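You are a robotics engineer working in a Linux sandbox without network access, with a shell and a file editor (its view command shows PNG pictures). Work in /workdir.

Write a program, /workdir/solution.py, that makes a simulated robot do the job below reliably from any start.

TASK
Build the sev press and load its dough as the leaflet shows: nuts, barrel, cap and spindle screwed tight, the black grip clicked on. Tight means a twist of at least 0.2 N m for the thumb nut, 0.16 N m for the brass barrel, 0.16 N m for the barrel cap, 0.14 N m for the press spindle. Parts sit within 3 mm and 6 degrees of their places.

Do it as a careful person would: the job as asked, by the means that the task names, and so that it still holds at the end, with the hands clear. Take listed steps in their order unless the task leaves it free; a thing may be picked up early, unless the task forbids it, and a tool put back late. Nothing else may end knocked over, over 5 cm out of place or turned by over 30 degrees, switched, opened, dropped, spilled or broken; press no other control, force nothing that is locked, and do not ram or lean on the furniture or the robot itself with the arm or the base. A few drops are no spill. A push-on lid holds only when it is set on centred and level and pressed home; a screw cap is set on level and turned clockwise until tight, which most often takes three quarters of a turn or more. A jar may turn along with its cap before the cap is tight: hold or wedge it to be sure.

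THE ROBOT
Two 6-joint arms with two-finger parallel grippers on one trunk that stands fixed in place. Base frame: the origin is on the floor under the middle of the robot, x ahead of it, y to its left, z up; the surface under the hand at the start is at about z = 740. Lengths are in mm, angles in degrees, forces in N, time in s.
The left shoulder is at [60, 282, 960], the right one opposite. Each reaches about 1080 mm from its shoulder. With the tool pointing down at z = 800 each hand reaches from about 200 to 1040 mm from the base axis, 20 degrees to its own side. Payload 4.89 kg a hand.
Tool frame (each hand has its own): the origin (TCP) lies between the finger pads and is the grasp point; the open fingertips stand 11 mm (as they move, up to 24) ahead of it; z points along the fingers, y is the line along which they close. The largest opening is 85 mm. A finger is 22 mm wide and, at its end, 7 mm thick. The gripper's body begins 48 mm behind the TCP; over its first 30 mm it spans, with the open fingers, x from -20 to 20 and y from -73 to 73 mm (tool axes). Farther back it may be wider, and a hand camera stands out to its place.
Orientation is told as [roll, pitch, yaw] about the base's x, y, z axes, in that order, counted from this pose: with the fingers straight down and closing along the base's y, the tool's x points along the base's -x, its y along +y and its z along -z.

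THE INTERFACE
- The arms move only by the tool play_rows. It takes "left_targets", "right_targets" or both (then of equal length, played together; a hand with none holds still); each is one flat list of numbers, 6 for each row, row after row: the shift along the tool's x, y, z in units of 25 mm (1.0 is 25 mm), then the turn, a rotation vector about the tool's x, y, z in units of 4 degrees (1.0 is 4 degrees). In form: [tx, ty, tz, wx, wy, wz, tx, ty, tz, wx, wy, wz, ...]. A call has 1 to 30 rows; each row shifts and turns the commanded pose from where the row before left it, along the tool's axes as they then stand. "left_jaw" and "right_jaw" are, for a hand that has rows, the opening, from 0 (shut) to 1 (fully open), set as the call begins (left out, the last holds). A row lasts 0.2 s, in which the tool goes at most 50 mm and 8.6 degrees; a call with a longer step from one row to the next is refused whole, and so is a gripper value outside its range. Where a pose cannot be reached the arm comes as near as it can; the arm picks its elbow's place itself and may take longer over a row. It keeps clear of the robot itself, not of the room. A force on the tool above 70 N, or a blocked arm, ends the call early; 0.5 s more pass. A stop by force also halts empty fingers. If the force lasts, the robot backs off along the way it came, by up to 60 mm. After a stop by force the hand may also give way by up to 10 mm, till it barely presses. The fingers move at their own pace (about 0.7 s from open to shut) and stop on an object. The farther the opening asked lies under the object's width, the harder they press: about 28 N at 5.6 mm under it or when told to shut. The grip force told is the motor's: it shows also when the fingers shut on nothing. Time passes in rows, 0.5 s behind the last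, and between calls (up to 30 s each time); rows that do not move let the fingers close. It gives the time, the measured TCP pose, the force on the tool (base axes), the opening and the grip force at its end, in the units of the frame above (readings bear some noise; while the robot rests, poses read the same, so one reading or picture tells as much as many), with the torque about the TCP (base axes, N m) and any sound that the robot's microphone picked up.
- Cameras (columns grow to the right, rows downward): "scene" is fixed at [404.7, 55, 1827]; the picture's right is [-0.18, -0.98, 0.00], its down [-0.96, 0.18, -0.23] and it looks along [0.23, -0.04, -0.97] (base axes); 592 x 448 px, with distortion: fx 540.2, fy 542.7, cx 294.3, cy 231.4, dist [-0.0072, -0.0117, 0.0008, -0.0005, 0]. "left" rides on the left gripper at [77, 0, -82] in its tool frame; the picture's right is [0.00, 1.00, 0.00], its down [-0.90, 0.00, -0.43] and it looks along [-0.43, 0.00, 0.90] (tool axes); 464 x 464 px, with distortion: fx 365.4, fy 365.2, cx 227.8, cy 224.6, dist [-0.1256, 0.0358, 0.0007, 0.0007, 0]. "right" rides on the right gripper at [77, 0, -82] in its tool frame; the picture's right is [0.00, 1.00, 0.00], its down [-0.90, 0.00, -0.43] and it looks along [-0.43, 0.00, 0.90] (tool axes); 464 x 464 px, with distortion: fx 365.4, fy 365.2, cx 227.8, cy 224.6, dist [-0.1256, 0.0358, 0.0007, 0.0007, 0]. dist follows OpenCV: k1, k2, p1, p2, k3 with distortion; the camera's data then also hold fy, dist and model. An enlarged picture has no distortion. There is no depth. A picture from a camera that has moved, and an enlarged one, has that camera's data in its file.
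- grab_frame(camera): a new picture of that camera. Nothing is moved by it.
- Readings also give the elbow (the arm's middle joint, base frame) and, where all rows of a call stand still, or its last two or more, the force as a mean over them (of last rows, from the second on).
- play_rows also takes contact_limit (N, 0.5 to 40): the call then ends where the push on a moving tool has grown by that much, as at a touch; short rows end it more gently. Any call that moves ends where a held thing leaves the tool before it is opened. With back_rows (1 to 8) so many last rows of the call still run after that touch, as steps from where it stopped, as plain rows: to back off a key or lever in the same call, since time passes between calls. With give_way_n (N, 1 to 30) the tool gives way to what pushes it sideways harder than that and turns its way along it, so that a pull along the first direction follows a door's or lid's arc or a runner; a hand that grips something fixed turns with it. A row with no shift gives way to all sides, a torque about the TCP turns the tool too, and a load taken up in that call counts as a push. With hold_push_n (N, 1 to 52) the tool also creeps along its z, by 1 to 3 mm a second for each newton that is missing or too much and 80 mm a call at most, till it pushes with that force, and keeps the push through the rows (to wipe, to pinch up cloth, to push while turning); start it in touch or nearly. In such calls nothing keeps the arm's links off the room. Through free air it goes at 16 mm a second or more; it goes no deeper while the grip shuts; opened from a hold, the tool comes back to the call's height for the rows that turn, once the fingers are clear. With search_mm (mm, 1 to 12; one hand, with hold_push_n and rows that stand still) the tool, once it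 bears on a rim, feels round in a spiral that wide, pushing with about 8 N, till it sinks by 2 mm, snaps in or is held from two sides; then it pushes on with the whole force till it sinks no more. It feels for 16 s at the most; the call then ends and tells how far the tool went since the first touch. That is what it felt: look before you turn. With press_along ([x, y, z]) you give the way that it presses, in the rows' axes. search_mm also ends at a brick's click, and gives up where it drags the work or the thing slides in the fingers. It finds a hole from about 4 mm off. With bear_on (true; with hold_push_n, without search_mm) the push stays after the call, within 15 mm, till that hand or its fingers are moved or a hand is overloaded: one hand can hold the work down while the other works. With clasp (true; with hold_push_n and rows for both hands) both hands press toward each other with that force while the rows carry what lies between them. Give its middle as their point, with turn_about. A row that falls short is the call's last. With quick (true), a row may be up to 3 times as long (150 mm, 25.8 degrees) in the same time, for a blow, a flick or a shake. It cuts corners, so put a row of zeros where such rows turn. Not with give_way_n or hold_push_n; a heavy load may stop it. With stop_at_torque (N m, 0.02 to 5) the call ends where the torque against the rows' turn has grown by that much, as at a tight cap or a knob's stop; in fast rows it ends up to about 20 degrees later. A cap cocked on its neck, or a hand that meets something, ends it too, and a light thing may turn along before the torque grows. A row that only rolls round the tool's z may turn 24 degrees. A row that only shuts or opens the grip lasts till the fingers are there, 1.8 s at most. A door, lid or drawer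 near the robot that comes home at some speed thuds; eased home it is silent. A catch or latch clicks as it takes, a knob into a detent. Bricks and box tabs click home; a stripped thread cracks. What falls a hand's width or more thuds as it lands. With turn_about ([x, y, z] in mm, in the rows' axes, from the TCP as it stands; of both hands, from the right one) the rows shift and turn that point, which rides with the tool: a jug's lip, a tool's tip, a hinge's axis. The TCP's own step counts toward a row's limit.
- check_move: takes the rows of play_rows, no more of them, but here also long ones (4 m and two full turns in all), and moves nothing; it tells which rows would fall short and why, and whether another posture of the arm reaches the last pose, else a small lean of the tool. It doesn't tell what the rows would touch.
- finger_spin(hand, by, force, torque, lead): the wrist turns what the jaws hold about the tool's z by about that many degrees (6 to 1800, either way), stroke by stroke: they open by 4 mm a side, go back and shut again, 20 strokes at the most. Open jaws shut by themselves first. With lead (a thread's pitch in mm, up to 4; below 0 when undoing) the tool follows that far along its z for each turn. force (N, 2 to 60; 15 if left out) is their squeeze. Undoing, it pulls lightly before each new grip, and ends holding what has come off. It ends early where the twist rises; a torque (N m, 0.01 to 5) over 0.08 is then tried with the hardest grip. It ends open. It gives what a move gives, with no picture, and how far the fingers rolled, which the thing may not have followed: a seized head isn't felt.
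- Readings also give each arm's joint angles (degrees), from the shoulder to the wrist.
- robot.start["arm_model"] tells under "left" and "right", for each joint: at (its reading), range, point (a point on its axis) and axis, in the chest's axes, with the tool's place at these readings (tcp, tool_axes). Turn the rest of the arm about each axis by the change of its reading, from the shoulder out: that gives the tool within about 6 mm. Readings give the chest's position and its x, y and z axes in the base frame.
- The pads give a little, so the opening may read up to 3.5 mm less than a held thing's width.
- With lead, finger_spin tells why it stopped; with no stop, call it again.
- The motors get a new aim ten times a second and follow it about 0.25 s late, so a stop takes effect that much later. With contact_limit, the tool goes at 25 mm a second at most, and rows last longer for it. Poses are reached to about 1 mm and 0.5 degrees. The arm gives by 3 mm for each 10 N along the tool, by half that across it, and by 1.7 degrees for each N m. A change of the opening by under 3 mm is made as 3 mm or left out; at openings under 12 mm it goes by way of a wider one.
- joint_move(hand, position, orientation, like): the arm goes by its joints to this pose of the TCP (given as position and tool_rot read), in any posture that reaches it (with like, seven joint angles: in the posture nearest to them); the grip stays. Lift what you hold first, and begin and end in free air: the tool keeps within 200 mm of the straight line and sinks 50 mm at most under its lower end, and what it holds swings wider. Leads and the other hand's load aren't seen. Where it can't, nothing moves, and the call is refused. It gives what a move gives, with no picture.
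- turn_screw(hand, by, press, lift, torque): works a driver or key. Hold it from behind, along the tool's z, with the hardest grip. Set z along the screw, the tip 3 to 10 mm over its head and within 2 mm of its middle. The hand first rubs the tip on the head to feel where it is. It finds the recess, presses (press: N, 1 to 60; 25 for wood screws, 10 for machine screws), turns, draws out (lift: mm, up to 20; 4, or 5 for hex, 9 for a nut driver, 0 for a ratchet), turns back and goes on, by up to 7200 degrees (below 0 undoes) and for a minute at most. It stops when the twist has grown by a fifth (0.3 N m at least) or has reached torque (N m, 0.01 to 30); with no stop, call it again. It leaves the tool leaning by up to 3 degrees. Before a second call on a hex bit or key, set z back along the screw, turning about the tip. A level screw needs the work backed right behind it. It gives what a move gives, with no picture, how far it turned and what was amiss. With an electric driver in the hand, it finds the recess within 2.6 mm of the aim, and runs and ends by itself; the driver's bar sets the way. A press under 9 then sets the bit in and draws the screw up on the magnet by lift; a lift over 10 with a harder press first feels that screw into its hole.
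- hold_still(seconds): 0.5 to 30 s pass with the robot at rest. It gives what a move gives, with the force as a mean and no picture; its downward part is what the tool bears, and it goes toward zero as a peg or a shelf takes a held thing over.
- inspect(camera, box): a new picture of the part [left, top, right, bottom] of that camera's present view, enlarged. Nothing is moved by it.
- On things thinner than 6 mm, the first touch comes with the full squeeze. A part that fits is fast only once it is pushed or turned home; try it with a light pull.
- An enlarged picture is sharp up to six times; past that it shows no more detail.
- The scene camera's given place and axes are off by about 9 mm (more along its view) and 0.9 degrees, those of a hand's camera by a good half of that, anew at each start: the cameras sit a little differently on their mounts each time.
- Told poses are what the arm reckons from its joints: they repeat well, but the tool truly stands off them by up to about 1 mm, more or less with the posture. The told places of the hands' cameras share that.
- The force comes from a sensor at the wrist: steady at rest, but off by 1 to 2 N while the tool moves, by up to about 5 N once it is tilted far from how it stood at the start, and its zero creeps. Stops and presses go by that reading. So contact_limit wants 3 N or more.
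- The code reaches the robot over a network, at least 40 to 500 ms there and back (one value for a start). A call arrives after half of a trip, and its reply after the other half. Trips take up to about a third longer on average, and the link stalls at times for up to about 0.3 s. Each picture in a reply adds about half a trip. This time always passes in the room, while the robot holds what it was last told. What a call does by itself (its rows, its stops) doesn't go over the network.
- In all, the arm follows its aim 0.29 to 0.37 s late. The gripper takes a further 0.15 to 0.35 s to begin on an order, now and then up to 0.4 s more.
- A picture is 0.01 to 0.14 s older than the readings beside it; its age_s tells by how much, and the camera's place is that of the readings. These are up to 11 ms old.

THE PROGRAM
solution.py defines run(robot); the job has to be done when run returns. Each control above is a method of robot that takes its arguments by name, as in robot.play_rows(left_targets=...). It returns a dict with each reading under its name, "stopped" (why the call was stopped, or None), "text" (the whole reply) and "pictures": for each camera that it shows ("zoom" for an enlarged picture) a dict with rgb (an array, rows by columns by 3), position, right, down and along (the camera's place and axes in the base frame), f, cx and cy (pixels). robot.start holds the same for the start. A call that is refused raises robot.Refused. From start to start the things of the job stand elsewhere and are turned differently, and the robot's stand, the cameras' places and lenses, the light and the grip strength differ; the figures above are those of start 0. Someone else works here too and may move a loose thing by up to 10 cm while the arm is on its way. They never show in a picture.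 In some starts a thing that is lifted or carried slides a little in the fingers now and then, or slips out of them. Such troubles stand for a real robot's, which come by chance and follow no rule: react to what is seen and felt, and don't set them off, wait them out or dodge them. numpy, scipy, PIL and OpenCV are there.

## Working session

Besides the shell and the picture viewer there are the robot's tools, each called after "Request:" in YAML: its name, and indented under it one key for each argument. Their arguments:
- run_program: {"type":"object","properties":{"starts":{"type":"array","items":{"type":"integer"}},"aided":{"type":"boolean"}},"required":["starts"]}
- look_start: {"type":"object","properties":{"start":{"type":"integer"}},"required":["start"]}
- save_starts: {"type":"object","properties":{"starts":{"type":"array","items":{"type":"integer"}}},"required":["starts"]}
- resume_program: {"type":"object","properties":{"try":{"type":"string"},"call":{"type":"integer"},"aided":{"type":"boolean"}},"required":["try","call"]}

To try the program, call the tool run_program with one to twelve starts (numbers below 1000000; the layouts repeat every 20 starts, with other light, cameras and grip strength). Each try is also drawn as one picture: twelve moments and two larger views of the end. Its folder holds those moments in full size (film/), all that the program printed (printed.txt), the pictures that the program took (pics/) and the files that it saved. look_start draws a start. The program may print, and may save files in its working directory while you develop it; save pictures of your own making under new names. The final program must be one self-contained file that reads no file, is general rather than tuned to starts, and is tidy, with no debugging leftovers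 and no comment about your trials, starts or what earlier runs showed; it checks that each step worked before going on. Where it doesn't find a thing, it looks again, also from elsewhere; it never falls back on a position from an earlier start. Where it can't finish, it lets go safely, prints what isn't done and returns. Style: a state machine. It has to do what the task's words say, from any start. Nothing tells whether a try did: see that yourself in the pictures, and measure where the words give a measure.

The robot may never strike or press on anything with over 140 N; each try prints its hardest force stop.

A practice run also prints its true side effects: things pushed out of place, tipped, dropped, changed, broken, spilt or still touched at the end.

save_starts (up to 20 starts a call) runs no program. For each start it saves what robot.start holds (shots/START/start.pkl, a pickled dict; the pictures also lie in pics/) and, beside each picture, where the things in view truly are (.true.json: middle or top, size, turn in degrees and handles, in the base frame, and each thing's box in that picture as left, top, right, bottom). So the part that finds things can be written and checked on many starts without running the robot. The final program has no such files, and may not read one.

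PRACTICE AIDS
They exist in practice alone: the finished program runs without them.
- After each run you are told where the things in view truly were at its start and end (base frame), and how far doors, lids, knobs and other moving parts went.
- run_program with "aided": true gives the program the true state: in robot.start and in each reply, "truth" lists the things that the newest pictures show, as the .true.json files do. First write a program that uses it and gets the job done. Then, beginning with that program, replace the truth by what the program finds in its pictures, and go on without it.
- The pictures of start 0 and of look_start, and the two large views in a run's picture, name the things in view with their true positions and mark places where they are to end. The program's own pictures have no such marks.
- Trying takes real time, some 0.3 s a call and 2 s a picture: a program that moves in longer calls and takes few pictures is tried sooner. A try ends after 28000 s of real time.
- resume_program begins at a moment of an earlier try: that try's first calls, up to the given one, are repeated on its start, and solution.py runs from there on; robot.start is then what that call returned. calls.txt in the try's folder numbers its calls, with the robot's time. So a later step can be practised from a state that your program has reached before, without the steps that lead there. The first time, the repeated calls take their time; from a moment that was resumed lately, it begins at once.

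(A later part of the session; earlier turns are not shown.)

```bash
cd /workdir && cat src/f_world.py src/g_calib.py src/h_plan.py
```

```text
# ---------------------------------------------------------------- the room, and ways through it

BODY_BALLS = np.array([(0, y, -66, 24) for y in (-52, -26, 0, 26, 52)]
                      + [(0, 0, z, 46) for z in range(-115, -290, -29)]
                      + [(83, 0, -96, 29), (55, 0, -108, 16), (-45, 0, -103, 29)], float)
JOINT_RADIUS, FREE_AIR = 62.0, 12.0
OVER_ALL_PARTS = TABLE_HEIGHT + 76  # no loose part reaches higher, wherever it may have been moved


@functools.lru_cache(maxsize=None)
def hand_balls(opening):
    """The hand as balls (x, y, z, radius) in the tool's frame."""
    blocks = finger_blocks(opening)
    points = np.vstack([block.surface(4 if k % 3 == 0 else 9) for k, block in enumerate(blocks)])
    return np.vstack([np.c_[points, np.zeros(len(points))], BODY_BALLS])


class World:
    """What is known of the things on the table."""

    def __init__(self):
        self.press = Item(BASE, Pose())  # all that is built so far, as one thing
        self.built = [(BASE, np.zeros(3))]  # each of its parts, and where that sits in the base's frame
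        self.loose, self.furniture, self.cloths = [], [], None

    @property
    def fitted(self):
        return [Item(shape, self.press.pose @ Pose(at)) for shape, at in self.built]

    @property
    def things(self):
        return self.fitted + self.loose + self.furniture

    def add_to_press(self, shape, at):
        self.built.append((shape, at))
        solids = [solid.shifted(offset) for part, offset in self.built for solid in part.solids]
        self.press = Item(Shape("press", "red", solids, 3.0, 360), self.press.pose)

    def around(self, part):
        return in_the_way([item for item in self.things if item is not part], part.middle)

    def ground_under(self, part):
        """The height of the board that the part lies wholly on, or else of the table."""
        shadow = part.cloud * [1, 1, 0] + (TABLE_HEIGHT + 1) * EZ
        on_board = any(item.shape is BOARD and item.distance(shadow).max() < 0 for item in self.furniture)
        return TABLE_HEIGHT + BOARD.height * on_board

    def gap(self, points, radii, but=None, floor=TABLE_HEIGHT):
        """The least distance from these balls to anything, up to a little over FREE_AIR."""
        least = min((points[:, 2] - radii).min() - floor, 2 * FREE_AIR)
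        if self.cloths:
            least = min(least, max((self.cloths.distance(points) - radii).min(), 1.0))
        for item in self.things:
            close = item.gap(points) - radii < least
            if item is not but and close.any():
                least = min(least, (item.distance(points[close]) - radii[close]).min())
        return least

    def clearance(self, arm, poses, opening, load=None, but=None, floor=TABLE_HEIGHT):
        """How near the hand comes to anything at these poses; negative also if one is out of reach."""
        postures = [arm.posture(pose) for pose in poses]
        if min(posture.margin for posture in postures) < 0:
            return -100.0
        balls = hand_balls(round(opening))
        if load is not None:
            points = load.cloud[::3]
            balls = np.vstack([balls, np.c_[points, np.zeros(len(points))]])
        points = [pose.apply(balls[:, :3]) for pose in poses] + [posture.joints for posture in postures]
        radii = np.r_[np.tile(balls[:, 3], len(poses)), [JOINT_RADIUS] * 2 * len(poses)]
        return self.gap(np.vstack(points), radii, but, floor)

    def route(self, arm, start, goal, opening, shift):
        """Poses that lead to the goal: straight if that is free, else up, across and down."""
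        def clearance(a, b):
            far = np.linalg.norm((b.p - a.p)[:2]) > 115
            return self.clearance(arm, [a] + arm.line(a, b, 14), opening, arm.load,
                                  floor=OVER_ALL_PARTS if far else TABLE_HEIGHT)

        def raised(pose, height, drawn_in):
            inward = unit((arm.column - pose.p) * [1, 1, 0]) * drawn_in
            return Pose([*(pose.p + inward)[:2], max(height, pose.p[2])], pose.R)

        if clearance(start, goal) >= FREE_AIR:
            return arm.line(start, goal, shift)
        leaving, arriving = (min(clearance(pose, pose), FREE_AIR) - 3 for pose in (start, goal))
        for drawn_in in (0, 25, 60, 110):
            for height in np.arange(min(start.p[2], goal.p[2]) + 15, TABLE_HEIGHT + 400, 20):
                up, down = raised(start, height, drawn_in), raised(goal, height, drawn_in)
                if (clearance(up, down) >= FREE_AIR and clearance(start, up) >= leaving
                        and clearance(down, goal) >= max(arriving, -5)):
                    legs = [arm.line(a, b, shift) for a, b in ((start, up), (up, down), (down, goal)) if not a.same(b)]
                    return [pose for leg in legs for pose in leg + leg[-1:]]  # a pause keeps each corner sharp
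        raise Setback("there is no free way for the hand")

    def travel(self, arm, goal, opening=None):
        """Goes to the goal by a free way."""
        poses = self.route(arm, arm.pose, goal, max(arm.opening, opening or 0), 36 if arm.load else ROW_SHIFT)
        stopped = arm.follow(poses, opening)
        if stopped:
            raise Setback(f"a move was stopped ({stopped})")

    def viewpoints(self, arm, point, height, spins):
        """Poses above the point from which the camera sees it, at as many of these spins as are free."""
        best = []
        outward = unit((point - arm.column) * [1, 1, 0])
        for lift, drawn_in, lean in ((0, 0, 0), (30, 0, 0), (0, 25, 12), (40, 35, 12), (70, 50, 20), (110, 70, 25)):
            pose = Pose(point + (height + lift) * EZ - drawn_in * outward,
                        turn(np.cross(outward, EZ), lean) @ TOOL_DOWN)
            poses = [arm.spun(pose, spin) for spin in spins]
            poses = [pose for pose in poses if arm.posture(pose).margin > 8
                     and self.clearance(arm, [pose], FULL_OPENING, floor=OVER_ALL_PARTS) >= FREE_AIR]
            if len(poses) == len(spins):
                return poses
            best = max(best, poses, key=len)
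        if not best:
            raise Setback("there is no place to look from")
        return best

    def free_spots(self, arms, radius):
        """Places on the bare table that both hands reach, with that much room; the handiest first."""
        spots = np.array([(x, y, TABLE_HEIGHT + 5) for x in range(380, 700, 20) for y in range(-300, 460, 20)])
        obstacles = self.things + ([self.cloths] if self.cloths else [])
        room = np.min([thing.distance(spots) for thing in obstacles], axis=0) - radius
        merit = np.minimum(room, 80) - 0.25 * np.linalg.norm(spots - self.press.pose.p, axis=1)
        return [spots[k] - 5 * EZ for k in np.argsort(-merit) if room[k] > 25
                and all(arm.posture(Pose(spots[k] + 120 * EZ, TOOL_DOWN)).margin > 30 for arm in arms)]


# ---------------------------------------------------------------- taking the first pictures

def survey_views(arms, attempt):
    """Pictures of the whole table, both hands going side by side. Each attempt looks from other places."""
    aside, height, yaw = ((0, 430, 0), (-45, 370, 20), (45, 370, -20))[attempt % 3]
    views, R, rows = [], tool_rotation(yaw, 12), (370, 480, 600, 730)
    for x, y in [(x, 170) for x in rows] + [(x, 430) for x in rows[::-1]]:
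        goals = {}
        for arm in arms:
            eye = np.array([x, y + aside - 500 * (arm.side < 0), TABLE_HEIGHT + height])
            poses = [Pose(eye - R @ CAMERA_AT - back * EX, R) for back in range(0, 200, 10)]
            goals[arm] = next((pose for pose in poses if arm.posture(pose).margin > 5), arm.pose)
        move_together(goals)
        views += [arm.look() for arm in arms]
    return views


def calibration_views(world, arm):
    """Pictures of the base from several sides, slants and distances."""
    middle = world.press.middle
    poses = world.viewpoints(arm, middle, 135, (100, 0, -100))
    outward = bearing(middle - arm.column)
    for aside, pitch, distance in ((-40, -22, 230), (25, 16, 300)):
        for back in (0, 30, 60, 90):
            R = tool_rotation(outward + aside, pitch)
            pose = Pose(middle - back * heading(outward) - R @ (CAMERA_AT + distance * CAMERA_LOOKS), R)
            clearance = world.clearance(arm, [pose], FULL_OPENING, floor=OVER_ALL_PARTS)
            if arm.posture(pose).margin > 8 and clearance >= FREE_AIR:
                poses.append(pose)
                break
    views = []
    for pose in poses:
        world.travel(arm, pose, FULL_OPENING)
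        views.append(arm.look(middle, 105))
    return views


def calibrate(views, guess):
    """Finds how the camera sits on its hand. Returns that offset and the base as this hand sees it."""
    guesses = [guess @ Pose(height * EZ, turn(EZ, yaw)) for yaw in (-2, 2) for height in range(-15, 16, 3)]
    seen = [best_fit(BASE, [view], guesses, shift_grid(26, 0, 1.0), 1.2, 2, leeway=(20, 20, 20, 1, 1, 30))
            for view in views]
    weights = np.repeat([item.score ** 2 for item in seen], 3)[:, None]
    system = np.vstack([np.c_[np.eye(3), -view.told.R] for view in views]) * weights
    prior = np.diag([0, 0, 0.1, 0.02, 0.02, 0.02])
    places = np.concatenate([item.pose.p - guess.p for item in seen]) * weights[:, 0]
    solved = np.linalg.lstsq(np.vstack([system, prior]), np.r_[places, np.zeros(6)], rcond=None)[0]
    R = turn(EZ, bearing(max(seen, key=lambda item: item.score).pose.R[:, 0]))

    def fit_both(pose, mount, spreads):
        prior = Pose([*pose.p[:2], TABLE_HEIGHT], turn(EZ, bearing(pose.R[:, 0])))
        return mount, fit(BASE, views, pose, spreads + (0.7, 0.5, 0.4, 0.3, 0.3), prior, (20, 20, 1.0, 0.2, 0.2, 30),
                          mount=mount)

    mount, base = max((fit_both(Pose(guess.p + solved[:3], R), np.r_[solved[3:], np.zeros(3)], spreads)
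                       for spreads in ((3, 2, 1.5, 1), (1.5, 1.5, 1, 1), (1, 1, 0.7, 0.7))),
                      key=lambda result: result[1].score)
    for view in views:
        view.camera = view.told.nudged(mount)
    guesses = [base.pose @ Pose(R=turn(EZ, yaw)) for yaw in range(-60, 60)]  # only the faint studs tell the yaw
    return fit_both(search(BARE_STUDS, views, guesses, np.zeros((1, 3)), 0.7)[0][1], mount, (1, 0.7))


# ---------------------------------------------------------------- the leaflet's steps, and plans for them

Thread = collections.namedtuple("Thread", "pitch turns tight")
Band = collections.namedtuple("Band", "width height depth")  # where the pads take a part, and how deep at best
Grasp = collections.namedtuple("Grasp", "pose hold band opening")


class Step:
    """A part to fit. Heights are those of its foot over the table: entry is where it first meets its seat,
    rest where it sits when only set on, home where it ends. lean is how far the hand may lean from the
    part's axis, and drop how far the part may slide home by itself."""

    def __init__(self, shape, seat, entry, rest, home=None, at=(0, 0, 0), lean=0, drop=0.0, thread=None):
        self.shape, self.seat, self.at = shape, seat, np.array(at, float)
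        self.entry, self.rest, self.home = entry, rest, home or rest
        self.lean, self.drop, self.thread = lean, drop, thread


STEPS = [
    Step(DISH, BASE, 16, 12, drop=3),
    *[Step(SLEEVE, BASE, 68, 12, at=at, lean=60, drop=30) for at in STUDS],
    Step(CRADLE, BASE, 68, 54, drop=3),
    *[Step(NUT, BASE, 68, 68, 62, at=at, thread=Thread(1.25, 4, 0.2)) for at in STUDS],
    Step(DIE, CRADLE, 68, 62, drop=3),
    Step(BARREL, CRADLE, 74, 69, 63, thread=Thread(3, 2, 0.16)),
    Step(DOUGH, BARREL, 128.5, 65, drop=47),
    Step(PISTON, BARREL, 128.5, 103, drop=19),
    Step(CAP, BARREL, 128.5, 128, 121.5, thread=Thread(3, 2, 0.16)),
    Step(SPINDLE, CAP, 143.5, 140, 126, lean=65, thread=Thread(4, 3.5, 0.14)),
    Step(GRIP, SPINDLE, 194, 185, 184, lean=10)]

BANDS = {
    DISH: [Band(74, 18, 6)], SLEEVE: [Band(18, 33, 9), Band(18, 21, 9)],
    CRADLE: [Band(68, 5, 3.3), Band(56, 11.6, 2.4)], NUT: [Band(25.8, 9.5, 5)],
    DIE: [Band(48.8, 9.5, 2.6), Band(48.8, 4, 3)],
    BARREL: [Band(49.4, 48, 10), Band(49.4, 34, 10)], DOUGH: [Band(38, 30, 6), Band(38, 19, 9)],
    PISTON: [Band(41, 16.5, 4), Band(41, 11, 6)], CAP: [Band(58, 7, 5), Band(25, 17, 4)],
    SPINDLE: [Band(25.4, 51.5, 5), Band(10, 32, 5), Band(10, 63.5, 4), Band(10, 16, 5)], GRIP: [Band(55, 19, 8)]}
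APPROACH, RELEASE_ROOM = 35.0, 9.0
TOPPLING_TILT = 72  # a flat part that is stood on its rim at this tilt falls the right way up


def cheapest(options, further_cost):
    """Of (cost, option) pairs, the option that costs least in all; None if all cost infinitely much."""
    best, least = None, np.inf
    for cost, option in sorted(options, key=lambda pair: pair[0]):
        if cost > least - 0.7:
            break
        total = cost + further_cost(option)
        if total < least:
            best, least = option, total
    return best


def posture_cost(arm, pose, spin):
    posture = arm.posture(pose)
    if posture.margin < 4:
        return np.inf
    return max(30 - posture.margin, 0) / 8 + abs(posture.spin - spin) / 120 + max(abs(posture.spin) - 150, 0) / 5


def backed_off(pose, distance):
    return pose.moved(-distance * pose.axis)


def coaxial_pose(shape, foot):
    """The tool straight over an upright part, ready to take it."""
    band = BANDS[shape][0]
    return Pose(foot + (band.height - band.depth + fingertip_lead(band.width)) * EZ, TOOL_DOWN)


def stances(item):
    """The poses that fit what was seen: a round part has no yaw, and some have no right end."""
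    shape, axis = item.shape, item.pose.axis
    if shape.period:
        return [item.pose]
    axes = [end for end in (axis, -axis) if end[2] > -0.4] if shape in REVERSIBLE else [axis]
    return [Pose(item.middle - end * shape.height / 2, turn(EZ, bearing(end)) @ turn(EY, angle_between(end, EZ)))
            for end in axes]


def pad_spots(band, lean):
    """Where on the pads a part may be taken, as (cost, depth, aside). Across its axis it needs more depth."""
    across = min(abs(lean), 180 - abs(lean))
    depths = [band.depth] + [depth for depth in (6, 3, 2, 1) if depth < band.depth - 0.9 and across < 25 * depth + 30]
    return [(band.depth - depth + 0.3 * abs(aside), depth, aside)
            for depth in depths for aside in ((0, -4, 4, -6.5, 6.5) if across else (0,))]


def plan_grasp(world, arm, item, end_tilt, most_lean, usable):
    """The best grasp that lets the part be put down at that tilt, and that usable(load, band) accepts."""
    shape, options, verdicts, spin = item.shape, [], {}, arm.spin
    leans = [lean for lean in range(-150, 151, 10) if abs(abs(lean) - end_tilt) <= most_lean]
    for pose, lean, side in itertools.product(stances(item), leans, range(0, 360, 15)):
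        R = turn(EZ, side) @ turn(EY, lean) @ TOOL_DOWN
        tool = Pose(item.middle + 10 * EZ, pose.R @ R)
        if tool.tilt < 122 or abs(tool.R[2, 1]) > 0.55:
            continue
        cost = 0.003 * ((180 - tool.tilt) ** 2 + (abs(lean) - end_tilt) ** 2) + posture_cost(arm, tool, spin)
        for rank, band in enumerate(BANDS[shape] if np.isfinite(cost) else []):
            tipping = 0.8 * abs(band.height - shape.height / 2) if shape is DOUGH and abs(lean) > 20 else 0
            for (extra, depth, aside), room in itertools.product(pad_spots(band, lean), (14, 8)):
                hold = Pose([aside, 0, fingertip_lead(band.width) - depth]) @ Pose(band.height * EZ, R).inverse()
                grasp = Grasp(pose, hold, band, min(band.width + room, FULL_OPENING))
                kind = band, lean, depth, aside, side if shape is CRADLE else 0
                options.append((cost + 4 * rank + tipping + extra + (14 - room) / 3, (grasp, kind)))

    def further_cost(option):
        grasp, kind = option
        load, tool = Item(shape, grasp.hold), grasp.pose @ grasp.hold.inverse()
        if kind not in verdicts and load.distance(hand_balls(round(grasp.band.width + 3))[:, :3]).min() < 0:
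            verdicts[kind] = False
        if verdicts.get(kind) is False:
            return np.inf
        shut = world.clearance(arm, [tool], grasp.band.width, but=item)
        if shut < 0.4:
            return np.inf
        wide = world.clearance(arm, [backed_off(tool, back) for back in (0, 10, 22, APPROACH)], grasp.opening)
        if wide < 0.8:
            return np.inf
        if kind not in verdicts:
            verdicts[kind] = bool(usable(load, grasp.band))
        return 2 * max(5 - wide, 0) + 3 * max(1.5 - shut, 0) if verdicts[kind] else np.inf

    best = cheapest(options, further_cost)
    return best and best[0]


def least_lift(world, arm, tool, width, most):
    """How far above that pose the hand has to stop, to hold and to open. None if that is more than most."""
    def gap(lift):
        return min(world.clearance(arm, [tool.moved(lift * EZ)], opening)
                   for opening in (width, min(width + RELEASE_ROOM, FULL_OPENING)))

    lift, room = most, gap(most)
    if room < 0.4:
        return None
    while lift > 0:
        lower = max(lift - max(room - 0.5, 0.5), 0)
        room = gap(lower)
        if room < 0.4:
            break
        lift = lower
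    return lift


def hover_height(world, step):
    """From here the camera sees past the part in the hand to its seat."""
    return max(step.entry + min(12 + 1.2 * step.shape.radius, 42), world.press.shape.height + 20)


def perches(step):
    """Where on the press, in its own frame, the part may have come to rest after a fall."""
    on_base = [56 * heading(angle) + 10 * EZ for angle in range(0, 360, 45)]
    return [step.at + step.rest * EZ, step.at + step.entry * EZ, 14 * EZ, *on_base]


def first_turn(load):
    """How far a part is turned to start its thread; a leaning hand has less room for that."""
    return 90 if load.pose.tilt > 170 else 45


def reaches(arm, point):
    return arm.posture(arm.spun(Pose(point + 70 * EZ, TOOL_DOWN), 0)).margin > 8


def can_finish(world, arm, step):
    """Whether the hand reaches straight down on the part from above its seat."""
    above = coaxial_pose(step.shape, world.press.pose.apply(step.at + hover_height(world, step) * EZ))
    return arm.posture(arm.spun(above, 0)).margin > 6


def plan_fitting(world, arm, step, load, width):
    """The tool's pose with the held part over its seat, or None if this hand cannot fit it so."""
    if not can_finish(world, arm, step):
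        return None
    foot, hover, spin = world.press.pose.apply(step.at + step.rest * EZ), hover_height(world, step), arm.spin
    options = []
    for yaw in range(0, 360, 120 if step.shape is CRADLE else 15):
        turns = np.linspace(0, first_turn(load), 4) if step.thread else [0]
        tools = [Pose(foot, turn(EZ, yaw - turned) @ world.press.pose.R) @ load.pose.inverse() for turned in turns]
        above = tools[0].moved((hover - step.rest) * EZ)
        spins = [arm.posture(tool).spin for tool in tools]
        if np.ptp(spins) < 180:
            options.append((posture_cost(arm, above, spin), (above, tools)))

    def further_cost(option):
        above, tools = option
        lift = least_lift(world, arm, tools[0], width, step.drop)
        if lift is None or world.clearance(arm, [above], width) < FREE_AIR:
            return np.inf
        poses = [tool.moved(lift * EZ) for tool in tools]
        poses += [backed_off(poses[-1], back) for back in (15, APPROACH)]
        room = world.clearance(arm, poses, min(width + RELEASE_ROOM, FULL_OPENING))
        return 0.2 * lift + 0.6 * max(5 - room, 0) * (lift < 1) if room > 0.4 else np.inf

    best = cheapest([option for option in options if np.isfinite(option[0])], further_cost)
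    return best and best[0]


def resting_tilts(shape):
    """The tilts at which a part may be set down, the more useful first."""
    return [79] if shape is SPINDLE else [0, 90 if shape.can_lie else TOPPLING_TILT]


def plan_setting_down(world, arm, spots, load, width, tilt, short):
    """The tool's pose that sets the held part on a free spot at that tilt, or None. The hand may have to
    stop that much short of the pose."""
    pitch = min(np.arange(-70, 71.0), key=lambda pitch: 0.05 * abs(pitch) + abs(
        angle_between(tool_rotation(0, pitch) @ load.pose.axis, EZ) - tilt))
    options, spin = [], arm.spin
    for (rank, spot), yaw in itertools.product(enumerate(spots[:8:2]), range(0, 360, 30)):
        tool = Pose(R=tool_rotation(yaw, pitch))
        part = Item(load.shape, tool @ load.pose)
        tool = tool.moved(spot - [*part.middle[:2], part.lowest])
        if abs(part.pose.tilt - tilt) < 6:
            options.append((rank + posture_cost(arm, tool.moved(20 * EZ), spin), tool))

    def further_cost(tool):
        lift = least_lift(world, arm, tool, width, short + 8 * (tilt == TOPPLING_TILT))
        free = lift is not None and world.clearance(arm, [tool.moved(40 * EZ)], FULL_OPENING) > FREE_AIR
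        return lift if free else np.inf

    return cheapest([option for option in options if np.isfinite(option[0])], further_cost)
```

```bash
cd /workdir && cat src/i_job.py
```

```text
# ---------------------------------------------------------------- the job

MOST_VISITS = 12  # to any one state, for any one step
DOUGH_OPENING = 34.5  # holds the dough well under the force that dents it


class Job:
    """The state machine. Each state is a method that returns the next state."""

    def __init__(self, robot):
        self.robot, readings = robot, dict(robot.start)
        self.arms = [Arm(robot, name, readings) for name in ("left", "right")]
        self.arm, self.parked, self.calibrated = self.arms[0], set(), False
        self.world, self.steps = World(), list(STEPS)
        self.begin_step()

    def begin_step(self):
        self.visits = collections.Counter()
        self.part, self.views, self.mistaken = None, [], []
        self.failed = None  # the state in which the last setback came
        self.at = None  # where over the base the part has been offered to its seat
        self.turned = 0.0  # since its thread took
        self.fast = False  # screwed tight or clicked on
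        self.unsure = False  # whether things may lie elsewhere than they were last seen

    @property
    def step(self):
        return self.steps[0]

    def run(self):
        state = self.survey
        while state:
            self.visits[state] += 1
            if self.visits[state] > MOST_VISITS:
                return self.give_up()
            try:
                state = state()
            except (Setback, self.robot.Refused) as trouble:
                print(f"{self.step.shape.name if self.steps else 'end'}: {trouble}")
                self.failed, state = state, self.recover

    # Helpers

    def park(self, arm):
        if arm not in self.parked:
            self.world.travel(arm, Pose([450, 480 * arm.side, TABLE_HEIGHT + 330], TOOL_DOWN), FULL_OPENING)
            self.parked.add(arm)

    def work_with(self, arm):
        for other in self.arms:
            if other is not arm:
                self.park(other)
        self.parked.discard(arm)
        self.arm = arm

    def seat_foot(self, height):
        return self.world.press.pose.apply(self.at + height * EZ)

    def withdraw(self, distance=APPROACH):
        """Draws the open hand back along its fingers."""
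        if self.arm.move(backed_off(self.arm.pose, distance), shift=12):
            raise Setback("the hand is caught")

    def see_press(self, views, occluders):
        """Takes the press's pose anew from views of the hand at work."""
        press = self.world.press
        knocked = self.failed or self.visits[self.fit_part] > 1
        guesses = [press.pose @ Pose(R=turn(EZ, yaw)) for yaw in (range(-9, 10, 3) if knocked else [0])]
        seen = best_fit(press.shape, views, guesses, shift_grid(6, 0, 0.7), 0.8, 2, occluders,
                        leeway=(5, 5, 0.3, 0.05, 0.05, 3))
        if seen.score < 0.3:
            raise Setback("the press is not where it was")
        press.pose = Pose(seen.pose.p, turn(EZ, bearing(seen.pose.R[:, 0])))

    def see_seat(self, view, occluders):
        """Where over the base the seat's axis is; the cradle and all on it have a little play."""
        if self.step.seat is BASE:
            return self.step.at
        fitted = self.world.fitted
        seat = next(item for item in fitted if item.shape is self.step.seat)
        seen = fit(seat.shape, [view], seat.pose, (0.8, 0.5, 0.4, 0.3), leeway=(0.5, 0.5, 0.03, 0.02, 0.02, 0.5),
                   occluders=[*occluders, *[item for item in fitted if item is not seat]])
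        trusted = seen.score > 0.4 and np.linalg.norm(seen.pose.p - seat.pose.p) < 1.5
        return self.world.press.pose.local((seen if trusted else seat).pose.p) * [1, 1, 0]

    def see_load(self, view):
        """Takes the pose of the part in the fingers anew; it may have slid or tipped between the pads."""
        arm, shape, expected = self.arm, self.step.shape, self.arm.held.pose
        if not arm.holds():
            raise Setback("it slipped out of the fingers")
        if shape is DOUGH:  # the grip bends its outline
            return
        firm = fit(shape, [view], expected, leeway=(0.2, 0.2, 0.2, 0.4, 0.4, 30))
        pads = arm.pose @ Pose((fingertip_lead(arm.opening) - 5) * EZ)
        guesses = [pads @ Pose(slid * EZ, turn(EY, tipped)) @ pads.inverse() @ expected @ Pose(R=turn(EZ, yaw))
                   for slid in range(-4, 13, 2) for tipped in (0, -5, 5, -11, 11, -20, 20)
                   for yaw in ((0, -10, 10) if shape is GRIP else (0,))]
        loose = best_fit(shape, [view], guesses, shift_grid(7, 0, 0.5), 0.6, 6, prior=expected,
                         leeway=(8, 2, 8, 2, 15, 30), frame=pads)
        seen = loose if loose.score > firm.score + 0.05 and loose.support > firm.support + 5 else firm
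        if seen.score < 0.3:
            raise Setback("the part does not show in the fingers")
        arm.load = Item(shape, arm.pose.inverse() @ seen.pose)

    # Finding

    def survey(self):
        """Looks over the whole table and finds all that is still loose."""
        world = self.world
        if self.calibrated:
            for arm in self.arms:
                self.park(arm)
        views = survey_views(self.arms, self.visits[self.survey] - 1)
        self.parked = set()
        if not self.calibrated:
            self.calibrate_cameras(views)
        top = TopView(views)
        world.press = top.find_press(world.press.shape, world.press.pose)
        world.furniture = top.find_furniture()
        for item in world.fitted + world.furniture:
            top.explain(item)
        world.cloths = top.find_cloths()
        shape, wanted = self.step.shape, [step.shape for step in self.steps]
        world.loose = top.find_parts(wanted, self.mistaken)
        if self.failed and sum(item.shape is shape and item.score > 0.5 for item in world.loose) < wanted.count(shape):
            world.loose += top.find_part(shape, world.press.pose.apply(perches(self.step)), 28, self.mistaken)
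        self.part, self.unsure = None, False
        return self.locate if self.at is None else self.check

    def calibrate_cameras(self, views):
        world, top = self.world, TopView(views)
        world.press, world.furniture = top.find_press(BASE), top.find_furniture()
        self.parked = {self.arms[0]}  # the survey ends with it well aside
        for arm in reversed(self.arms):
            self.work_with(arm)
            guess = Pose([*world.press.pose.p[:2], TABLE_HEIGHT], turn(EZ, bearing(world.press.pose.R[:, 0])))
            mount, base = calibrate(calibration_views(world, arm), guess)
            if base.score < 0.55:
                raise Setback("the base does not show well enough to set the camera by")
            arm.mount, world.press = mount, base
            for view in views:
                if view.hand == arm.name:
                    view.camera = view.told.nudged(mount)
        self.calibrated = True

    def locate(self):
        """Looks closely at the part from two sides, and chooses the hand and the grasp."""
        world, shape = self.world, self.step.shape
        candidates = [item for item in world.loose if item.shape is shape]
        if not candidates:
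            self.mistaken = []
            raise Setback("it is not in sight")
        if self.part not in candidates:
            self.part = max(candidates, key=lambda item: item.score - stances(item)[0].tilt / 100)
        part = self.part
        arms = sorted(self.arms, key=lambda arm: arm.side * (world.press.pose.p[1] - part.middle[1]))
        able = [arm for arm in arms if can_finish(world, arm, self.step) and reaches(arm, part.middle)]
        self.work_with((able + [arm for arm in arms if reaches(arm, part.middle)] + arms)[0])
        spins = ((60, -60), (150, 30), (-30, -150))[(self.visits[self.locate] - 1) % 3]
        self.views = []
        for pose in world.viewpoints(self.arm, part.middle, 105, spins[::1 if self.arm.spin > np.mean(spins) else -1]):
            world.travel(self.arm, pose, FULL_OPENING)
            self.views.append(self.arm.look(part.middle, shape.reach + 18))
        seen = recognise(part, self.views, world.ground_under(part), world.around(part))
        if seen.score < 0.42:
            self.mistaken.append(part)
            raise Setback("it is not where it was seen")
        part.pose, part.score = seen.pose, seen.score
        return self.pick

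    # Moving a part

    def choose_grasp(self):
        """A grasp to fit the part with, or else one to set it down upright, or lying, where there is room."""
        world, arm, part, step = self.world, self.arm, self.part, self.step
        grasp = plan_grasp(world, arm, part, 0, step.lean,
                           lambda load, band: plan_fitting(world, arm, step, load, band.width))
        if grasp:
            return grasp, self.fit_part
        spots = world.free_spots(self.arms, part.shape.reach)
        for tilt in resting_tilts(part.shape):
            grasp = plan_grasp(world, arm, part, tilt, 70 if tilt == TOPPLING_TILT else 58,
                               lambda load, band: plan_setting_down(world, arm, spots, load, band.width, tilt, 2.5))
            if grasp:
                return grasp, self.set_down
        raise Setback("there is no way to take it")

    def pick(self):
        world, arm, part = self.world, self.arm, self.part
        grasp, next_state = self.choose_grasp()
        shape, near = part.shape, world.around(part)
        world.travel(arm, backed_off(grasp.pose @ grasp.hold.inverse(), APPROACH), grasp.opening)
        if abs(arm.opening - grasp.opening) > 2:
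            arm.set_jaws(grasp.opening)
        view = arm.look(part.middle, shape.reach + 8)
        pose = fit(shape, self.views + [view], grasp.pose, (0.8, 0.5, 0.3, 0.3), occluders=near).pose
        still_there = fit(shape, [view], pose, (1, 0.7, 0.4, 0.3), leeway=(1,) * 6, occluders=near)
        if still_there.score < (0.28 if self.visits[self.pick] % 2 else 0.15):
            return self.locate
        tool = pose @ grasp.hold.inverse()
        arm.settle(backed_off(tool, APPROACH), 1.2)
        left = arm.creep(tool)
        if left > 2.5:
            raise Setback("the fingers met something on the way down")
        arm.settle(backed_off(tool, left + 0.5 if left > 1 else 0), 0.8)
        miss = arm.pose.local(tool.p) * [1, 0, 1]
        arm.load, self.at = Item(shape, grasp.hold.moved(miss)), None
        if not self.close_on(grasp.band.width):
            arm.load = None
            raise Setback("the fingers did not close on it")
        world.loose.remove(part)
        self.unscrew()
        if arm.move(arm.pose.moved(28 * EZ), shift=7) or not arm.holds():
            raise Setback("it did not come up with the hand")
        return next_state

    def close_on(self, width):
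        """Closes the fingers on the part. Tells whether they hold something about that wide."""
        arm = self.arm
        if self.step.shape is not DOUGH:
            arm.set_jaws(0)
            return arm.holds() and abs(arm.opening - width) < 4.5
        arm.set_jaws(width + 3)
        for _ in range(3):
            arm.set_jaws(DOUGH_OPENING)
            if arm.opening < DOUGH_OPENING + 1.7 and arm.holds():
                break
        return arm.holds() and arm.reading("gripper_force") < 8

    def unscrew(self):
        """Takes the held part off its thread, if it has gone on badly."""
        arm, step = self.arm, self.step
        offset = self.world.press.pose.local(arm.held.pose.p) - step.at
        if step.thread and np.linalg.norm(offset[:2]) < 5 and step.home - 5 < offset[2] < step.entry + 2:
            arm.call("finger_spin", hand=arm.name, by=-360 * (step.thread.turns + 1), force=40,
                     lead=-step.thread.pitch)

    def set_down(self):
        """Puts the held part on the bare table, to take it anew."""
        world, arm, shape = self.world, self.arm, self.step.shape
        spots = world.free_spots(self.arms, shape.reach)
        plans = (plan_setting_down(world, arm, spots, arm.load, arm.opening, tilt, 5)
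                 for tilt in resting_tilts(shape) + [180])
        tool = next(filter(None, plans), None)
        if tool is None:
            raise Setback("there is no way to set it down")
        world.travel(arm, tool.moved(25 * EZ))
        self.see_load(arm.look(arm.held.middle, shape.reach + 12))
        tool = tool.moved((TABLE_HEIGHT - Item(shape, tool @ arm.load.pose).lowest) * EZ)
        lift = least_lift(world, arm, tool, arm.opening, 16) or 0
        if arm.creep(tool.moved((lift or -1.5) * EZ), slack=5) > 12:
            raise Setback("something lies on the spot for it")
        self.part, self.at = arm.held, None
        arm.let_go(RELEASE_ROOM + 4)
        world.loose.append(self.part)
        self.withdraw()
        toppled = not shape.can_lie and 20 < self.part.pose.tilt < 160
        return self.survey if self.unsure or toppled else self.locate

    def fit_part(self):
        """Brings the held part over its seat, looks at both, and lowers it till it sits."""
        world, arm, step = self.world, self.arm, self.step
        above = plan_fitting(world, arm, step, arm.load, arm.opening)
        if above is None:
            return self.set_down
        world.travel(arm, above)
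        between = (arm.held.middle + world.press.pose.apply(step.at + step.entry * EZ)) / 2
        close = arm.look(between, min(step.shape.reach, 45) + 22)
        self.see_load(close)
        self.see_press([arm.look(world.press.middle, 110), close], [arm.held])
        self.at, held = self.see_seat(close, [arm.held]), arm.held
        R = swing(held.pose.axis, EZ) @ held.pose.R
        if step.shape is CRADLE:
            R = turn(EZ, wrap(bearing(world.press.pose.R[:, 0]) - bearing(R[:, 0]), CRADLE.period)) @ R
        tool = Pose(self.seat_foot(step.rest), R) @ arm.load.pose.inverse()
        lift = least_lift(world, arm, tool, arm.opening, step.drop + 1)
        if lift is None:
            return self.set_down
        if step.shape is DISH:
            arm.settle(tool.moved((hover_height(world, step) - step.rest - 10) * EZ), 1.5)
        arm.settle(tool.moved((step.entry + 6 - step.rest) * EZ), 0.4)
        if not self.lower(tool.moved(lift * EZ), expect_touch=lift < 0.6):
            arm.move(tool.moved((step.entry + 15 - step.rest) * EZ), shift=8)
            return self.fit_part if self.visits[self.fit_part] % 3 else self.set_down
        if step.thread:
            return self.start_thread
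        arm.let_go(RELEASE_ROOM)
        self.withdraw()
        return self.click if step.shape is GRIP else self.check

    def lower(self, goal, expect_touch):
        """Lowers the held part into its seat, feeling round if it catches. Tells whether it got there."""
        arm, step = self.arm, self.step
        beyond = 2.5 if expect_touch else 0.0
        for feeling in (False, True):
            if feeling:
                arm.play([STILL] * 2, hold_push_n=5, search_mm=3, press_along=self.downward())
            past_entry = self.seat_foot(step.entry - 3)[2] - arm.held.pose.p[2]
            if goal.p[2] - arm.pose.p[2] + 6 < past_entry < -1:
                arm.creep(arm.pose.moved(past_entry * EZ))
            place = arm.pose if feeling else goal
            arm.creep(Pose([*place.p[:2], goal.p[2] - beyond], goal.R), slack=beyond + 2.2)
            if not arm.holds():
                raise Setback("it slipped out of the fingers")
            if arm.pose.p[2] - goal.p[2] < 2.2:
                return True
        return False

    def downward(self):
        return (-self.arm.load.pose.axis).round(4).tolist()

    # Fastening

    def start_thread(self):
        """Presses and turns the part till a light pull shows that its thread has taken."""
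        arm, down = self.arm, self.downward()
        rows = [np.r_[0, 0, 0, 7.5 * np.array(down)]] * round(first_turn(arm.load) / 7.5)
        push = dict(hold_push_n=3.5, press_along=down, turn_about=arm.load.pose.p.round(2).tolist())
        for feeling in (False, True):
            if feeling:
                arm.play([-row for row in rows], turn_about=push["turn_about"])
                arm.creep(arm.pose.moved(-10 * EZ), slack=7)
                arm.play([STILL] * 2, hold_push_n=5, search_mm=3, press_along=down)
            arm.play([STILL] + rows, **push)
            self.part = arm.held
            arm.move(arm.pose.moved(7 * EZ), shift=0.6, contact_limit=6)
            if not arm.holds():
                raise Setback("it slipped out of the fingers")
            if arm.held.pose.p[2] - self.part.pose.p[2] < 1.5:
                self.turned = first_turn(arm.load)
                straight = arm.load.pose.tilt > 176 and not feeling
                arm.let_go(RELEASE_ROOM + 1)
                if straight:
                    return self.screw
                self.withdraw()
                return self.check
        arm.move(arm.pose.moved(20 * EZ), shift=7)
        return self.fit_part if self.visits[self.fit_part] % 3 else self.set_down

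    def screw(self):
        """Turns the part, stroke by stroke, till it is tight."""
        arm, step, thread = self.arm, self.step, self.step.thread
        width = BANDS[step.shape][0].width
        height = np.clip(self.world.press.pose.local(self.part.pose.p)[2], step.home, step.rest)
        before, snug, idle, stroke = self.turned, False, [], 2 * SPIN_LIMIT - 6
        while not self.fast and self.turned - before < 360 * (thread.turns + 2.5):
            foot = self.seat_foot(max(height - thread.pitch * (self.turned - before) / 360, step.home))
            tool = arm.spun(coaxial_pose(step.shape, foot), SPIN_LIMIT - 3)
            if np.linalg.norm(arm.pose.p - tool.p) > 12:
                self.world.travel(arm, backed_off(tool, APPROACH), width + 12)
                if arm.creep(tool) > 2.5:
                    raise Setback("the fingers met something on the way down")
            elif arm.move(tool):
                raise Setback("the open hand was stopped")
            arm.settle(tool, 0.8)
            idle.append(arm.twist)
            arm.set_jaws(0)
            if abs(arm.opening - width) > 4.5:
                raise Setback("it is not between the fingers")
            spin = arm.spin
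            if not snug:
                brisk = np.clip(360 * thread.turns - 70 - self.turned, 0, stroke)
                snug = bool(arm.play(rolls(brisk) + rolls(stroke - brisk, 8), hold_push_n=3, stop_at_torque=0.18))
            if snug:
                snug = self.tighten(np.mean(idle))
            self.turned += max(spin - arm.spin, 60)
            arm.let_go(width + 10 - arm.opening)
        self.withdraw()
        return self.check

    def tighten(self, zero):
        """Turns on by small steps to well over the twist asked. Tells whether the thread still feels snug."""
        arm, tight, twists = self.arm, self.step.thread.tight, []
        while arm.spin > 10 - SPIN_LIMIT:
            arm.play(rolls(4 if twists and twists[-1] > 0.09 else 7))
            twists.append(arm.twist - zero)
            slipping = sum(twist > 0.6 * tight for twist in twists) > 14 and sorted(twists)[-2] > 1.15 * tight
            if twists[-1] > tight + 0.11 or slipping:
                self.fast = True
                return True
            if len(twists) > 7 and max(twists[-8:]) < 0.09:
                return False
        return True

    def click(self):
        """Presses the grip home with the shut fingertips."""
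        arm, step = self.arm, self.step
        top = self.seat_foot(step.rest + GRIP.height)
        tool = arm.spun(Pose(top + fingertip_lead(0) * EZ, TOOL_DOWN), np.clip(arm.spin, -140, 140))
        arm.move(tool.moved(14 * EZ), shift=12)
        arm.set_jaws(0)
        if arm.opening > 3 or arm.creep(tool.moved(-4 * EZ), slack=8) > 12:
            raise Setback("the fingertips did not reach its top")
        arm.heard = ""
        for force in (20, 35, 50):
            arm.play([STILL] * 10, hold_push_n=force)
            if "click" in arm.heard or "snap" in arm.heard:
                self.fast = True
                break
        self.withdraw(20)
        return self.check if self.fast else self.try_grip

    def try_grip(self):
        """No click was heard: a light pull tells whether the grip is on all the same."""
        arm, width = self.arm, BANDS[GRIP][0].width
        tool = arm.spun(coaxial_pose(GRIP, self.seat_foot(self.step.home)), arm.spin)
        arm.set_jaws(width + 14)
        if arm.creep(tool) < 2.5:
            arm.set_jaws(0)
            before = arm.pose
            arm.move(before.moved(3 * EZ), shift=0.3, contact_limit=3)
            self.fast = arm.pose.p[2] - before.p[2] < 1.2
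            arm.move(before, shift=1, contact_limit=4)
            arm.let_go(RELEASE_ROOM)
        self.withdraw()
        return self.check

    # Checking, and getting out of trouble

    def check(self):
        """Looks whether the part sits in its place."""
        world, arm, step = self.world, self.arm, self.step
        shape, spin = step.shape, np.clip(arm.spin, -150, 150)
        for turned in (0, 100, 200):
            middle = self.seat_foot(step.home + shape.height / 2)
            pose = world.viewpoints(arm, middle, shape.height / 2 + 70, [wrap(spin - np.sign(spin) * turned, 320)])[0]
            if shape is DOUGH:  # it shows only from straight above the barrel
                pose = world.viewpoints(arm, middle - 60 * pose.R[:, 0], 105, [arm.posture(pose).spin])[0]
            world.travel(arm, pose, FULL_OPENING)
            view = arm.look(middle, shape.reach + 20)
            self.see_press([arm.look(world.press.middle, 110)], [Item(shape, Pose(self.seat_foot(step.home)))])
            home = Pose(self.seat_foot(step.home), world.press.pose.R)
            guesses = [home @ Pose(up * EZ, turn(EZ, yaw)) for up in np.arange(0, step.entry - step.home + 4, 2)
                       for yaw in (range(0, 30, 5) if shape is GRIP else [0])]
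            seen = best_fit(shape, [view], guesses, shift_grid(2, 0, 0.5), 0.6, occluders=world.fitted, prior=home,
                            leeway=(0.3, 0.3, 30, 1, 1, 30))
            offset = seen.pose.p - home.p
            if seen.score < 0.35 or np.linalg.norm(offset[:2]) > 2.5 or seen.pose.tilt > 5:
                continue
            self.part = seen
            if step.thread and not self.fast:
                return self.screw
            if shape is GRIP and not self.fast:
                return self.click
            if abs(offset[2]) < (5 if shape is DOUGH else 2.5):  # the piston tells the dough's height better
                return self.next_step
        self.fast = False
        self.part = Item(shape, home)
        world.loose.append(self.part)
        self.at = None
        return self.locate

    def next_step(self):
        self.world.add_to_press(self.step.shape, self.at + self.step.home * EZ)
        print(f"{self.step.shape.name}: fitted")
        self.steps.pop(0)
        self.begin_step()
        return self.locate if self.steps else self.finish

    def recover(self):
        """Frees the hand after a setback and picks the state to go on with."""
        arm, self.unsure = self.arm, True
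        if arm.holds() and arm.creep(arm.pose.moved(20 * EZ), limit=8) < 15:
            return self.set_down
        arm.let_go(12)
        if arm.pose.p[2] < TABLE_HEIGHT + self.world.press.shape.height + 60:
            arm.creep(backed_off(arm.pose, APPROACH), limit=10)
        if not self.steps:
            return self.finish
        return self.survey if self.at is None or self.failed in (self.check, self.survey) else self.check

    def finish(self):
        for arm in self.arms:
            self.park(arm)
        print("The press is built and loaded.")

    def give_up(self):
        """Puts down what is held, clears the hands and tells what is left."""
        with contextlib.suppress(Setback, self.robot.Refused):
            if self.arm.holds():
                self.set_down()
        for arm in self.arms:
            with contextlib.suppress(Setback, self.robot.Refused):
                if not arm.holds():
                    self.park(arm)
        print("Not done:", ", ".join(step.shape.name for step in self.steps) or "clearing the hands")


def run(robot):
    Job(robot).run()
```

```bash
cd /workdir && cat t28.py && cat exp/e12.py && cat exp/debug.py && cat exp/fault.py
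```

```text
exec(open('data.py').read())
import re
D=pickle.load(open('runs/020_start2/reach.pkl','rb'))+pickle.load(open('runs/020_start10/reach.pkl','rb'))
R=FakeRobot(2);A={n:Arm(R,n,R.start) for n in('left','right')}
rows=[]
for h,p,Rr,n,r in D:
    a=A[h];pose=Pose(p,Rr);po=a.posture(pose);bad='short' in r['text']
    last=bad and re.search(r'row [\d, ]*%d \('%n,r['text']) is not None
    wrist=p-242*pose.axis
    rows.append((bad,last,*po.joints[0],*po.joints[1],*wrist,*po.angles,a.side))
    if bad: print(h[0],int(last),p.round(),'wr',wrist.round(),'j0',po.joints[0].round(),'j1',po.joints[1].round(),po.angles.round(),re.search(r'meet the (\S+ \S+); short by (\d+)',r['text']).groups() if 'meet' in r['text'] else r['text'])
X=np.array(rows,float);np.save('v/reach.npy',X)


import pickle,time
def run(robot):
    readings=dict(robot.start);arms=[Arm(robot,n,readings) for n in('left','right')]
    w=World();rng=np.random.default_rng(int(robot.start['left_position'][0]*10))
    out=[];t0=time.time()
    for arm in arms:
        move_together({a:Pose([450,480*a.side,1070],TOOL_DOWN) for a in arms})
        move_together({arm:Pose([600,150*arm.side,1000],TOOL_DOWN)})
        n=0
        while n<450 and time.time()-t0<1500:
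            p=[rng.uniform(350,900),arm.side*rng.uniform(-250,520),rng.uniform(765,830) if rng.random()<.8 else rng.uniform(830,1000)]
            pose=Pose(p,tool_rotation(rng.uniform(0,360),rng.uniform(-72,72)))
            if arm.posture(pose).margin<0: continue
            n+=1;line=arm.line(arm.pose,pose);k=max(1,math.ceil(len(line)/6));poses=line[::-1][::k][::-1]
            try: r=robot.check_move(**arm.targets(arm.rows_through(poses)))
            except robot.Refused as e: print('refused',e);continue
            out.append((arm.name,pose.p,pose.R,len(poses),{k:v for k,v in r.items() if k!='pictures'}))
            if n<4: print(r.keys(),r['text'][:600])
    pickle.dump(out,open('reach.pkl','wb'));print(len(out),time.time()-t0)


# ---- development only
import pickle,time,traceback
RESUME=None
class Spy:
    def __init__(s,robot):
        s.robot,s.start,s.Refused,s.n,s.t,s.T=robot,robot.start,robot.Refused,0,0,{}
        s.f=open('log.txt','w',buffering=1)
    def log(s,*a): print(*a,file=s.f)
    def __getattr__(s,name):
        def call(**k):
            try: r=getattr(s.robot,name)(**k)
            except s.Refused as e: s.log('   REFUSED',name,e);raise
            s.n+=1;s.t=r.get('t',s.t)
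            if name=='play_rows':
                for h in('left','right'):
                    if h+'_targets' in k:
                        o={a:b for a,b in k.items() if 'targets' not in a and a not in('turn_about','press_along')}
                        o=' '.join(f"{a.split('_')[0] if 'jaw' not in a else 'jaw'}={b*85 if 'jaw' in a else b:.3g}" for a,b in o.items())
                        s.log(f"   {s.n} t{s.t} {h[0]} n{len(k[h+'_targets'])//6} {o} p{r[h+'_position']} r{r[h+'_tool_rot']} F{r[h+'_ft_force']} T{r[h+'_ft_torque']} w{r[h+'_gripper_width']} g{r[h+'_gripper_force']}",('STOP '+r['stopped'][:110]) if r['stopped'] else '',r.get('heard',''),r['text'][:260].replace('\n',' ') if 'search_mm' in k else '')
            if name=='finger_spin': s.log(f'   {s.n} t{s.t} spin',k,r['text'].replace('\n',' ')[:900])
            for t in r.get('truth') or []: s.T[t['name'],tuple(t['centre'])]=t
            if name=='inspect': s.last=r.get('truth')
            return r
        return call
def brief(it): return f"{it.shape.name} sc{it.score:.2f} su{it.support:.0f} p{it.pose.p.round(1).tolist()} tilt{it.pose.tilt:.1f} yaw{bearing(it.pose.R[:,0]):.1f}"
VIEWS={};FITS=[]
def patch(spy,job):
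    G=globals();depth=[0]
    vi=View.__init__
    def init(self,picture,arm):
        vi(self,picture,arm);self.n=spy.n
        VIEWS[spy.n]=dict(p=self.told.p,R=self.told.R,f=self.f,c=self.centre+.5,h=arm.name,tp=self.tool.p,tR=self.tool.R,w=arm.opening,mount=arm.mount.copy(),truth=spy.last)
    View.__init__=init
    def spyfit(name):
        f=G[name]
        def g(*a,**k):
            import sys
            who=sys._getframe(1).f_code.co_name;depth[0]+=1
            try: r=f(*a,**k)
            finally: depth[0]-=1
            if depth[0]==0 and hasattr(Job,who) or name=='calibrate':
                it=r[1] if name=='calibrate' else r;vs=a[0] if name=='calibrate' else a[1]
                tr=[t for t in (VIEWS[vs[-1].n]['truth'] or []) if it.shape.name.split()[-1] in t['name'] and np.linalg.norm(it.middle-t['centre'])<40]
                spy.log(f'  > {who}.{name} v{[v.n for v in vs]}',brief(it),*[f"TRUE {t['centre']} tilt{t['tilt']} z{t['foot_top_z']}" for t in tr])
                FITS.append((who,name,[v.n for v in vs],it.shape.name,it.pose.p,it.pose.R,it.score,[(sh.name,at) for sh,at in job.world.built],(job.world.press.pose.p,job.world.press.pose.R)))
            return r
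        G[name]=g
    for n in('fit','best_fit','recognise','calibrate'): spyfit(n)
    pg=G['plan_grasp']
    def plan(world,arm,item,*a):
        g=pg(world,arm,item,*a)
        spy.log('  > grasp',g and f"tool{180-(g.pose@g.hold.inverse()).tilt:.0f} lean{180-g.hold.tilt:.0f} {g.band} pad{g.hold.apply(g.band.height*EZ).round(1)} open{g.opening:.0f}");return g
    G['plan_grasp']=plan
    def wrapstate(name):
        f=getattr(Job,name)
        def g(self,*a):
            spy.log(f"# {name} {self.step.shape.name if self.steps else ''} call{spy.n} t{spy.t}")
            if name in('locate','fit_part') and self.visits[getattr(self,name)]==1:
                pickle.dump(dump(self,name),open(f'state{spy.n}.pkl','wb'))
            try: return f(self,*a)
            except Setback as e: spy.log('  SETBACK',e);raise
            finally:
                if name=='survey': spy.log('  found',*['\n    '+brief(i) for i in self.world.loose+self.world.furniture])
        g.__name__=name;setattr(Job,name,g)
    for n in 'survey locate pick set_down fit_part start_thread screw click try_grip check next_step recover finish give_up'.split():
        if hasattr(Job,n): wrapstate(n)
ALL={s.name:s for s in globals().values() if isinstance(s,Shape)}
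def dump(job,state):
    w=job.world;I=lambda i:i and (i.shape.name,i.pose.p,i.pose.R,i.score)
    return dict(state=state,built=[(s.name,a) for s,a in w.built],press=(w.press.pose.p,w.press.pose.R),loose=[I(i) for i in w.loose],furniture=[I(i) for i in w.furniture],
      cloths=vars(w.cloths),left=len(job.steps),arm=job.arm.name,parked=[a.name for a in job.parked],mounts=[a.mount for a in job.arms],load=I(job.arm.load),
      start={k:job.robot.start[k] for k in('arm_model','chest position')},lens={a.name:{**a.lens,'rgb':np.zeros((464,464,0))} for a in job.arms},readings={k:v for k,v in job.arm.readings.items() if k!='pictures'})
def run(robot):
    spy=Spy(robot);state=None
    if RESUME:
        D=pickle.load(open(RESUME,'rb'));spy.n=int(RESUME.split('state')[-1][:-4])
        spy.start={**D['readings'],**robot.start,**D['start'],'pictures':D['lens']}
    job=Job(spy);patch(spy,job)
    if 'faults' in globals() and not RESUME: faults(spy,job)
    if RESUME:
        I=lambda t:t and Item(ALL[t[0]],Pose(t[1],t[2]),t[3]);w=job.world
        w.press.pose=Pose(*D['press'])
        for n,a in D['built'][1:]: w.add_to_press(ALL[n],a)
        w.loose,w.furniture=list(map(I,D['loose'])),list(map(I,D['furniture']));w.cloths=Heaps.__new__(Heaps);vars(w.cloths).update(D['cloths'])
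        job.steps=job.steps[-D['left']:];A={a.name:a for a in job.arms};job.arm=A[D['arm']];job.parked={A[n] for n in D['parked']};job.calibrated=True
        for a,m in zip(job.arms,D['mounts']): a.mount=m
        job.arm.load=I(D['load']);state=getattr(job,D['state'])
    try: job.run(state) if state else job.run()
    except Exception: print(traceback.format_exc(limit=-3));spy.log(traceback.format_exc())
    finally: pickle.dump((VIEWS,FITS),open('views.pkl','wb'));print('time',spy.t,'calls',spy.n)


# ---- development only: faults
import random
def faults(spy,job):
    G=globals();rng=random.Random(str(spy.start['left_position'])+str(spy.start['pictures']['left']['f'])+SALT)
    todo={}
    for k,st in enumerate(STEPS):
        f=[]
        if st.shape in(DISH,CRADLE,DIE,CAP,GRIP) and rng.random()<P_FLIP*(.5 if st.shape is DISH else 1): f.append('flip')
        if rng.random()<P_DROP*(.5 if st.shape in(SLEEVE,NUT,DOUGH) else 1): f.append('drop')
        if st.thread and rng.random()<P_UNDO: f.append('undo')
        todo[st]=f
    print('faults',[(s.shape.name.split()[-1],f) for s,f in todo.items() if f])
    cg=Job.choose_grasp;rt=G['resting_tilts']
    def choose_grasp(self):
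        if 'flip' in todo[self.step] and self.part.pose.tilt<20:
            todo[self.step].remove('flip');G['TOPPLING_TILT']=108
            w,arm=self.world,self.arm;spots=w.free_spots(self.arms,self.part.shape.reach)
            g=plan_grasp(w,arm,self.part,108,70,lambda load,band:plan_setting_down(w,arm,spots,load,band.width,108,2.5))
            if g:
                spy.log('  FAULT flip');G['resting_tilts']=lambda s:[108];return g,self.set_down
            G['TOPPLING_TILT']=72
        return cg(self)
    Job.choose_grasp=choose_grasp
    sv=Job.survey
    def survey(self):
        G['TOPPLING_TILT']=72;G['resting_tilts']=rt;return sv(self)
    Job.survey=survey
    tv=World.travel
    def travel(self,arm,goal,opening=None):
        if arm.load and 'drop' in todo[job.step] and G['TOPPLING_TILT']==72:
            todo[job.step].remove('drop');poses=self.route(arm,arm.pose,goal,arm.opening,36)
            k=rng.randint(max(1,len(poses)//4),len(poses));spy.log(f'  FAULT drop at {k}/{len(poses)}')
            arm.follow(poses[:k]);arm.play([STILL],arm.opening+9);arm.set_jaws(0)
            raise Setback('injected drop')
        return tv(self,arm,goal,opening)
    World.travel=travel
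    ns=Job.next_step
    def next_step(self):
        if 'undo' in todo[self.step]:
            todo[self.step].remove('undo');spy.log('  FAULT undo')
            self.fast=False;self.part=Item(self.step.shape,Pose(self.seat_foot(self.step.home)));self.world.loose.append(self.part);self.at=None
            return self.locate
        return ns(self)
    Job.next_step=next_step
SALT='a';P_FLIP=.5;P_DROP=.3;P_UNDO=.06
```

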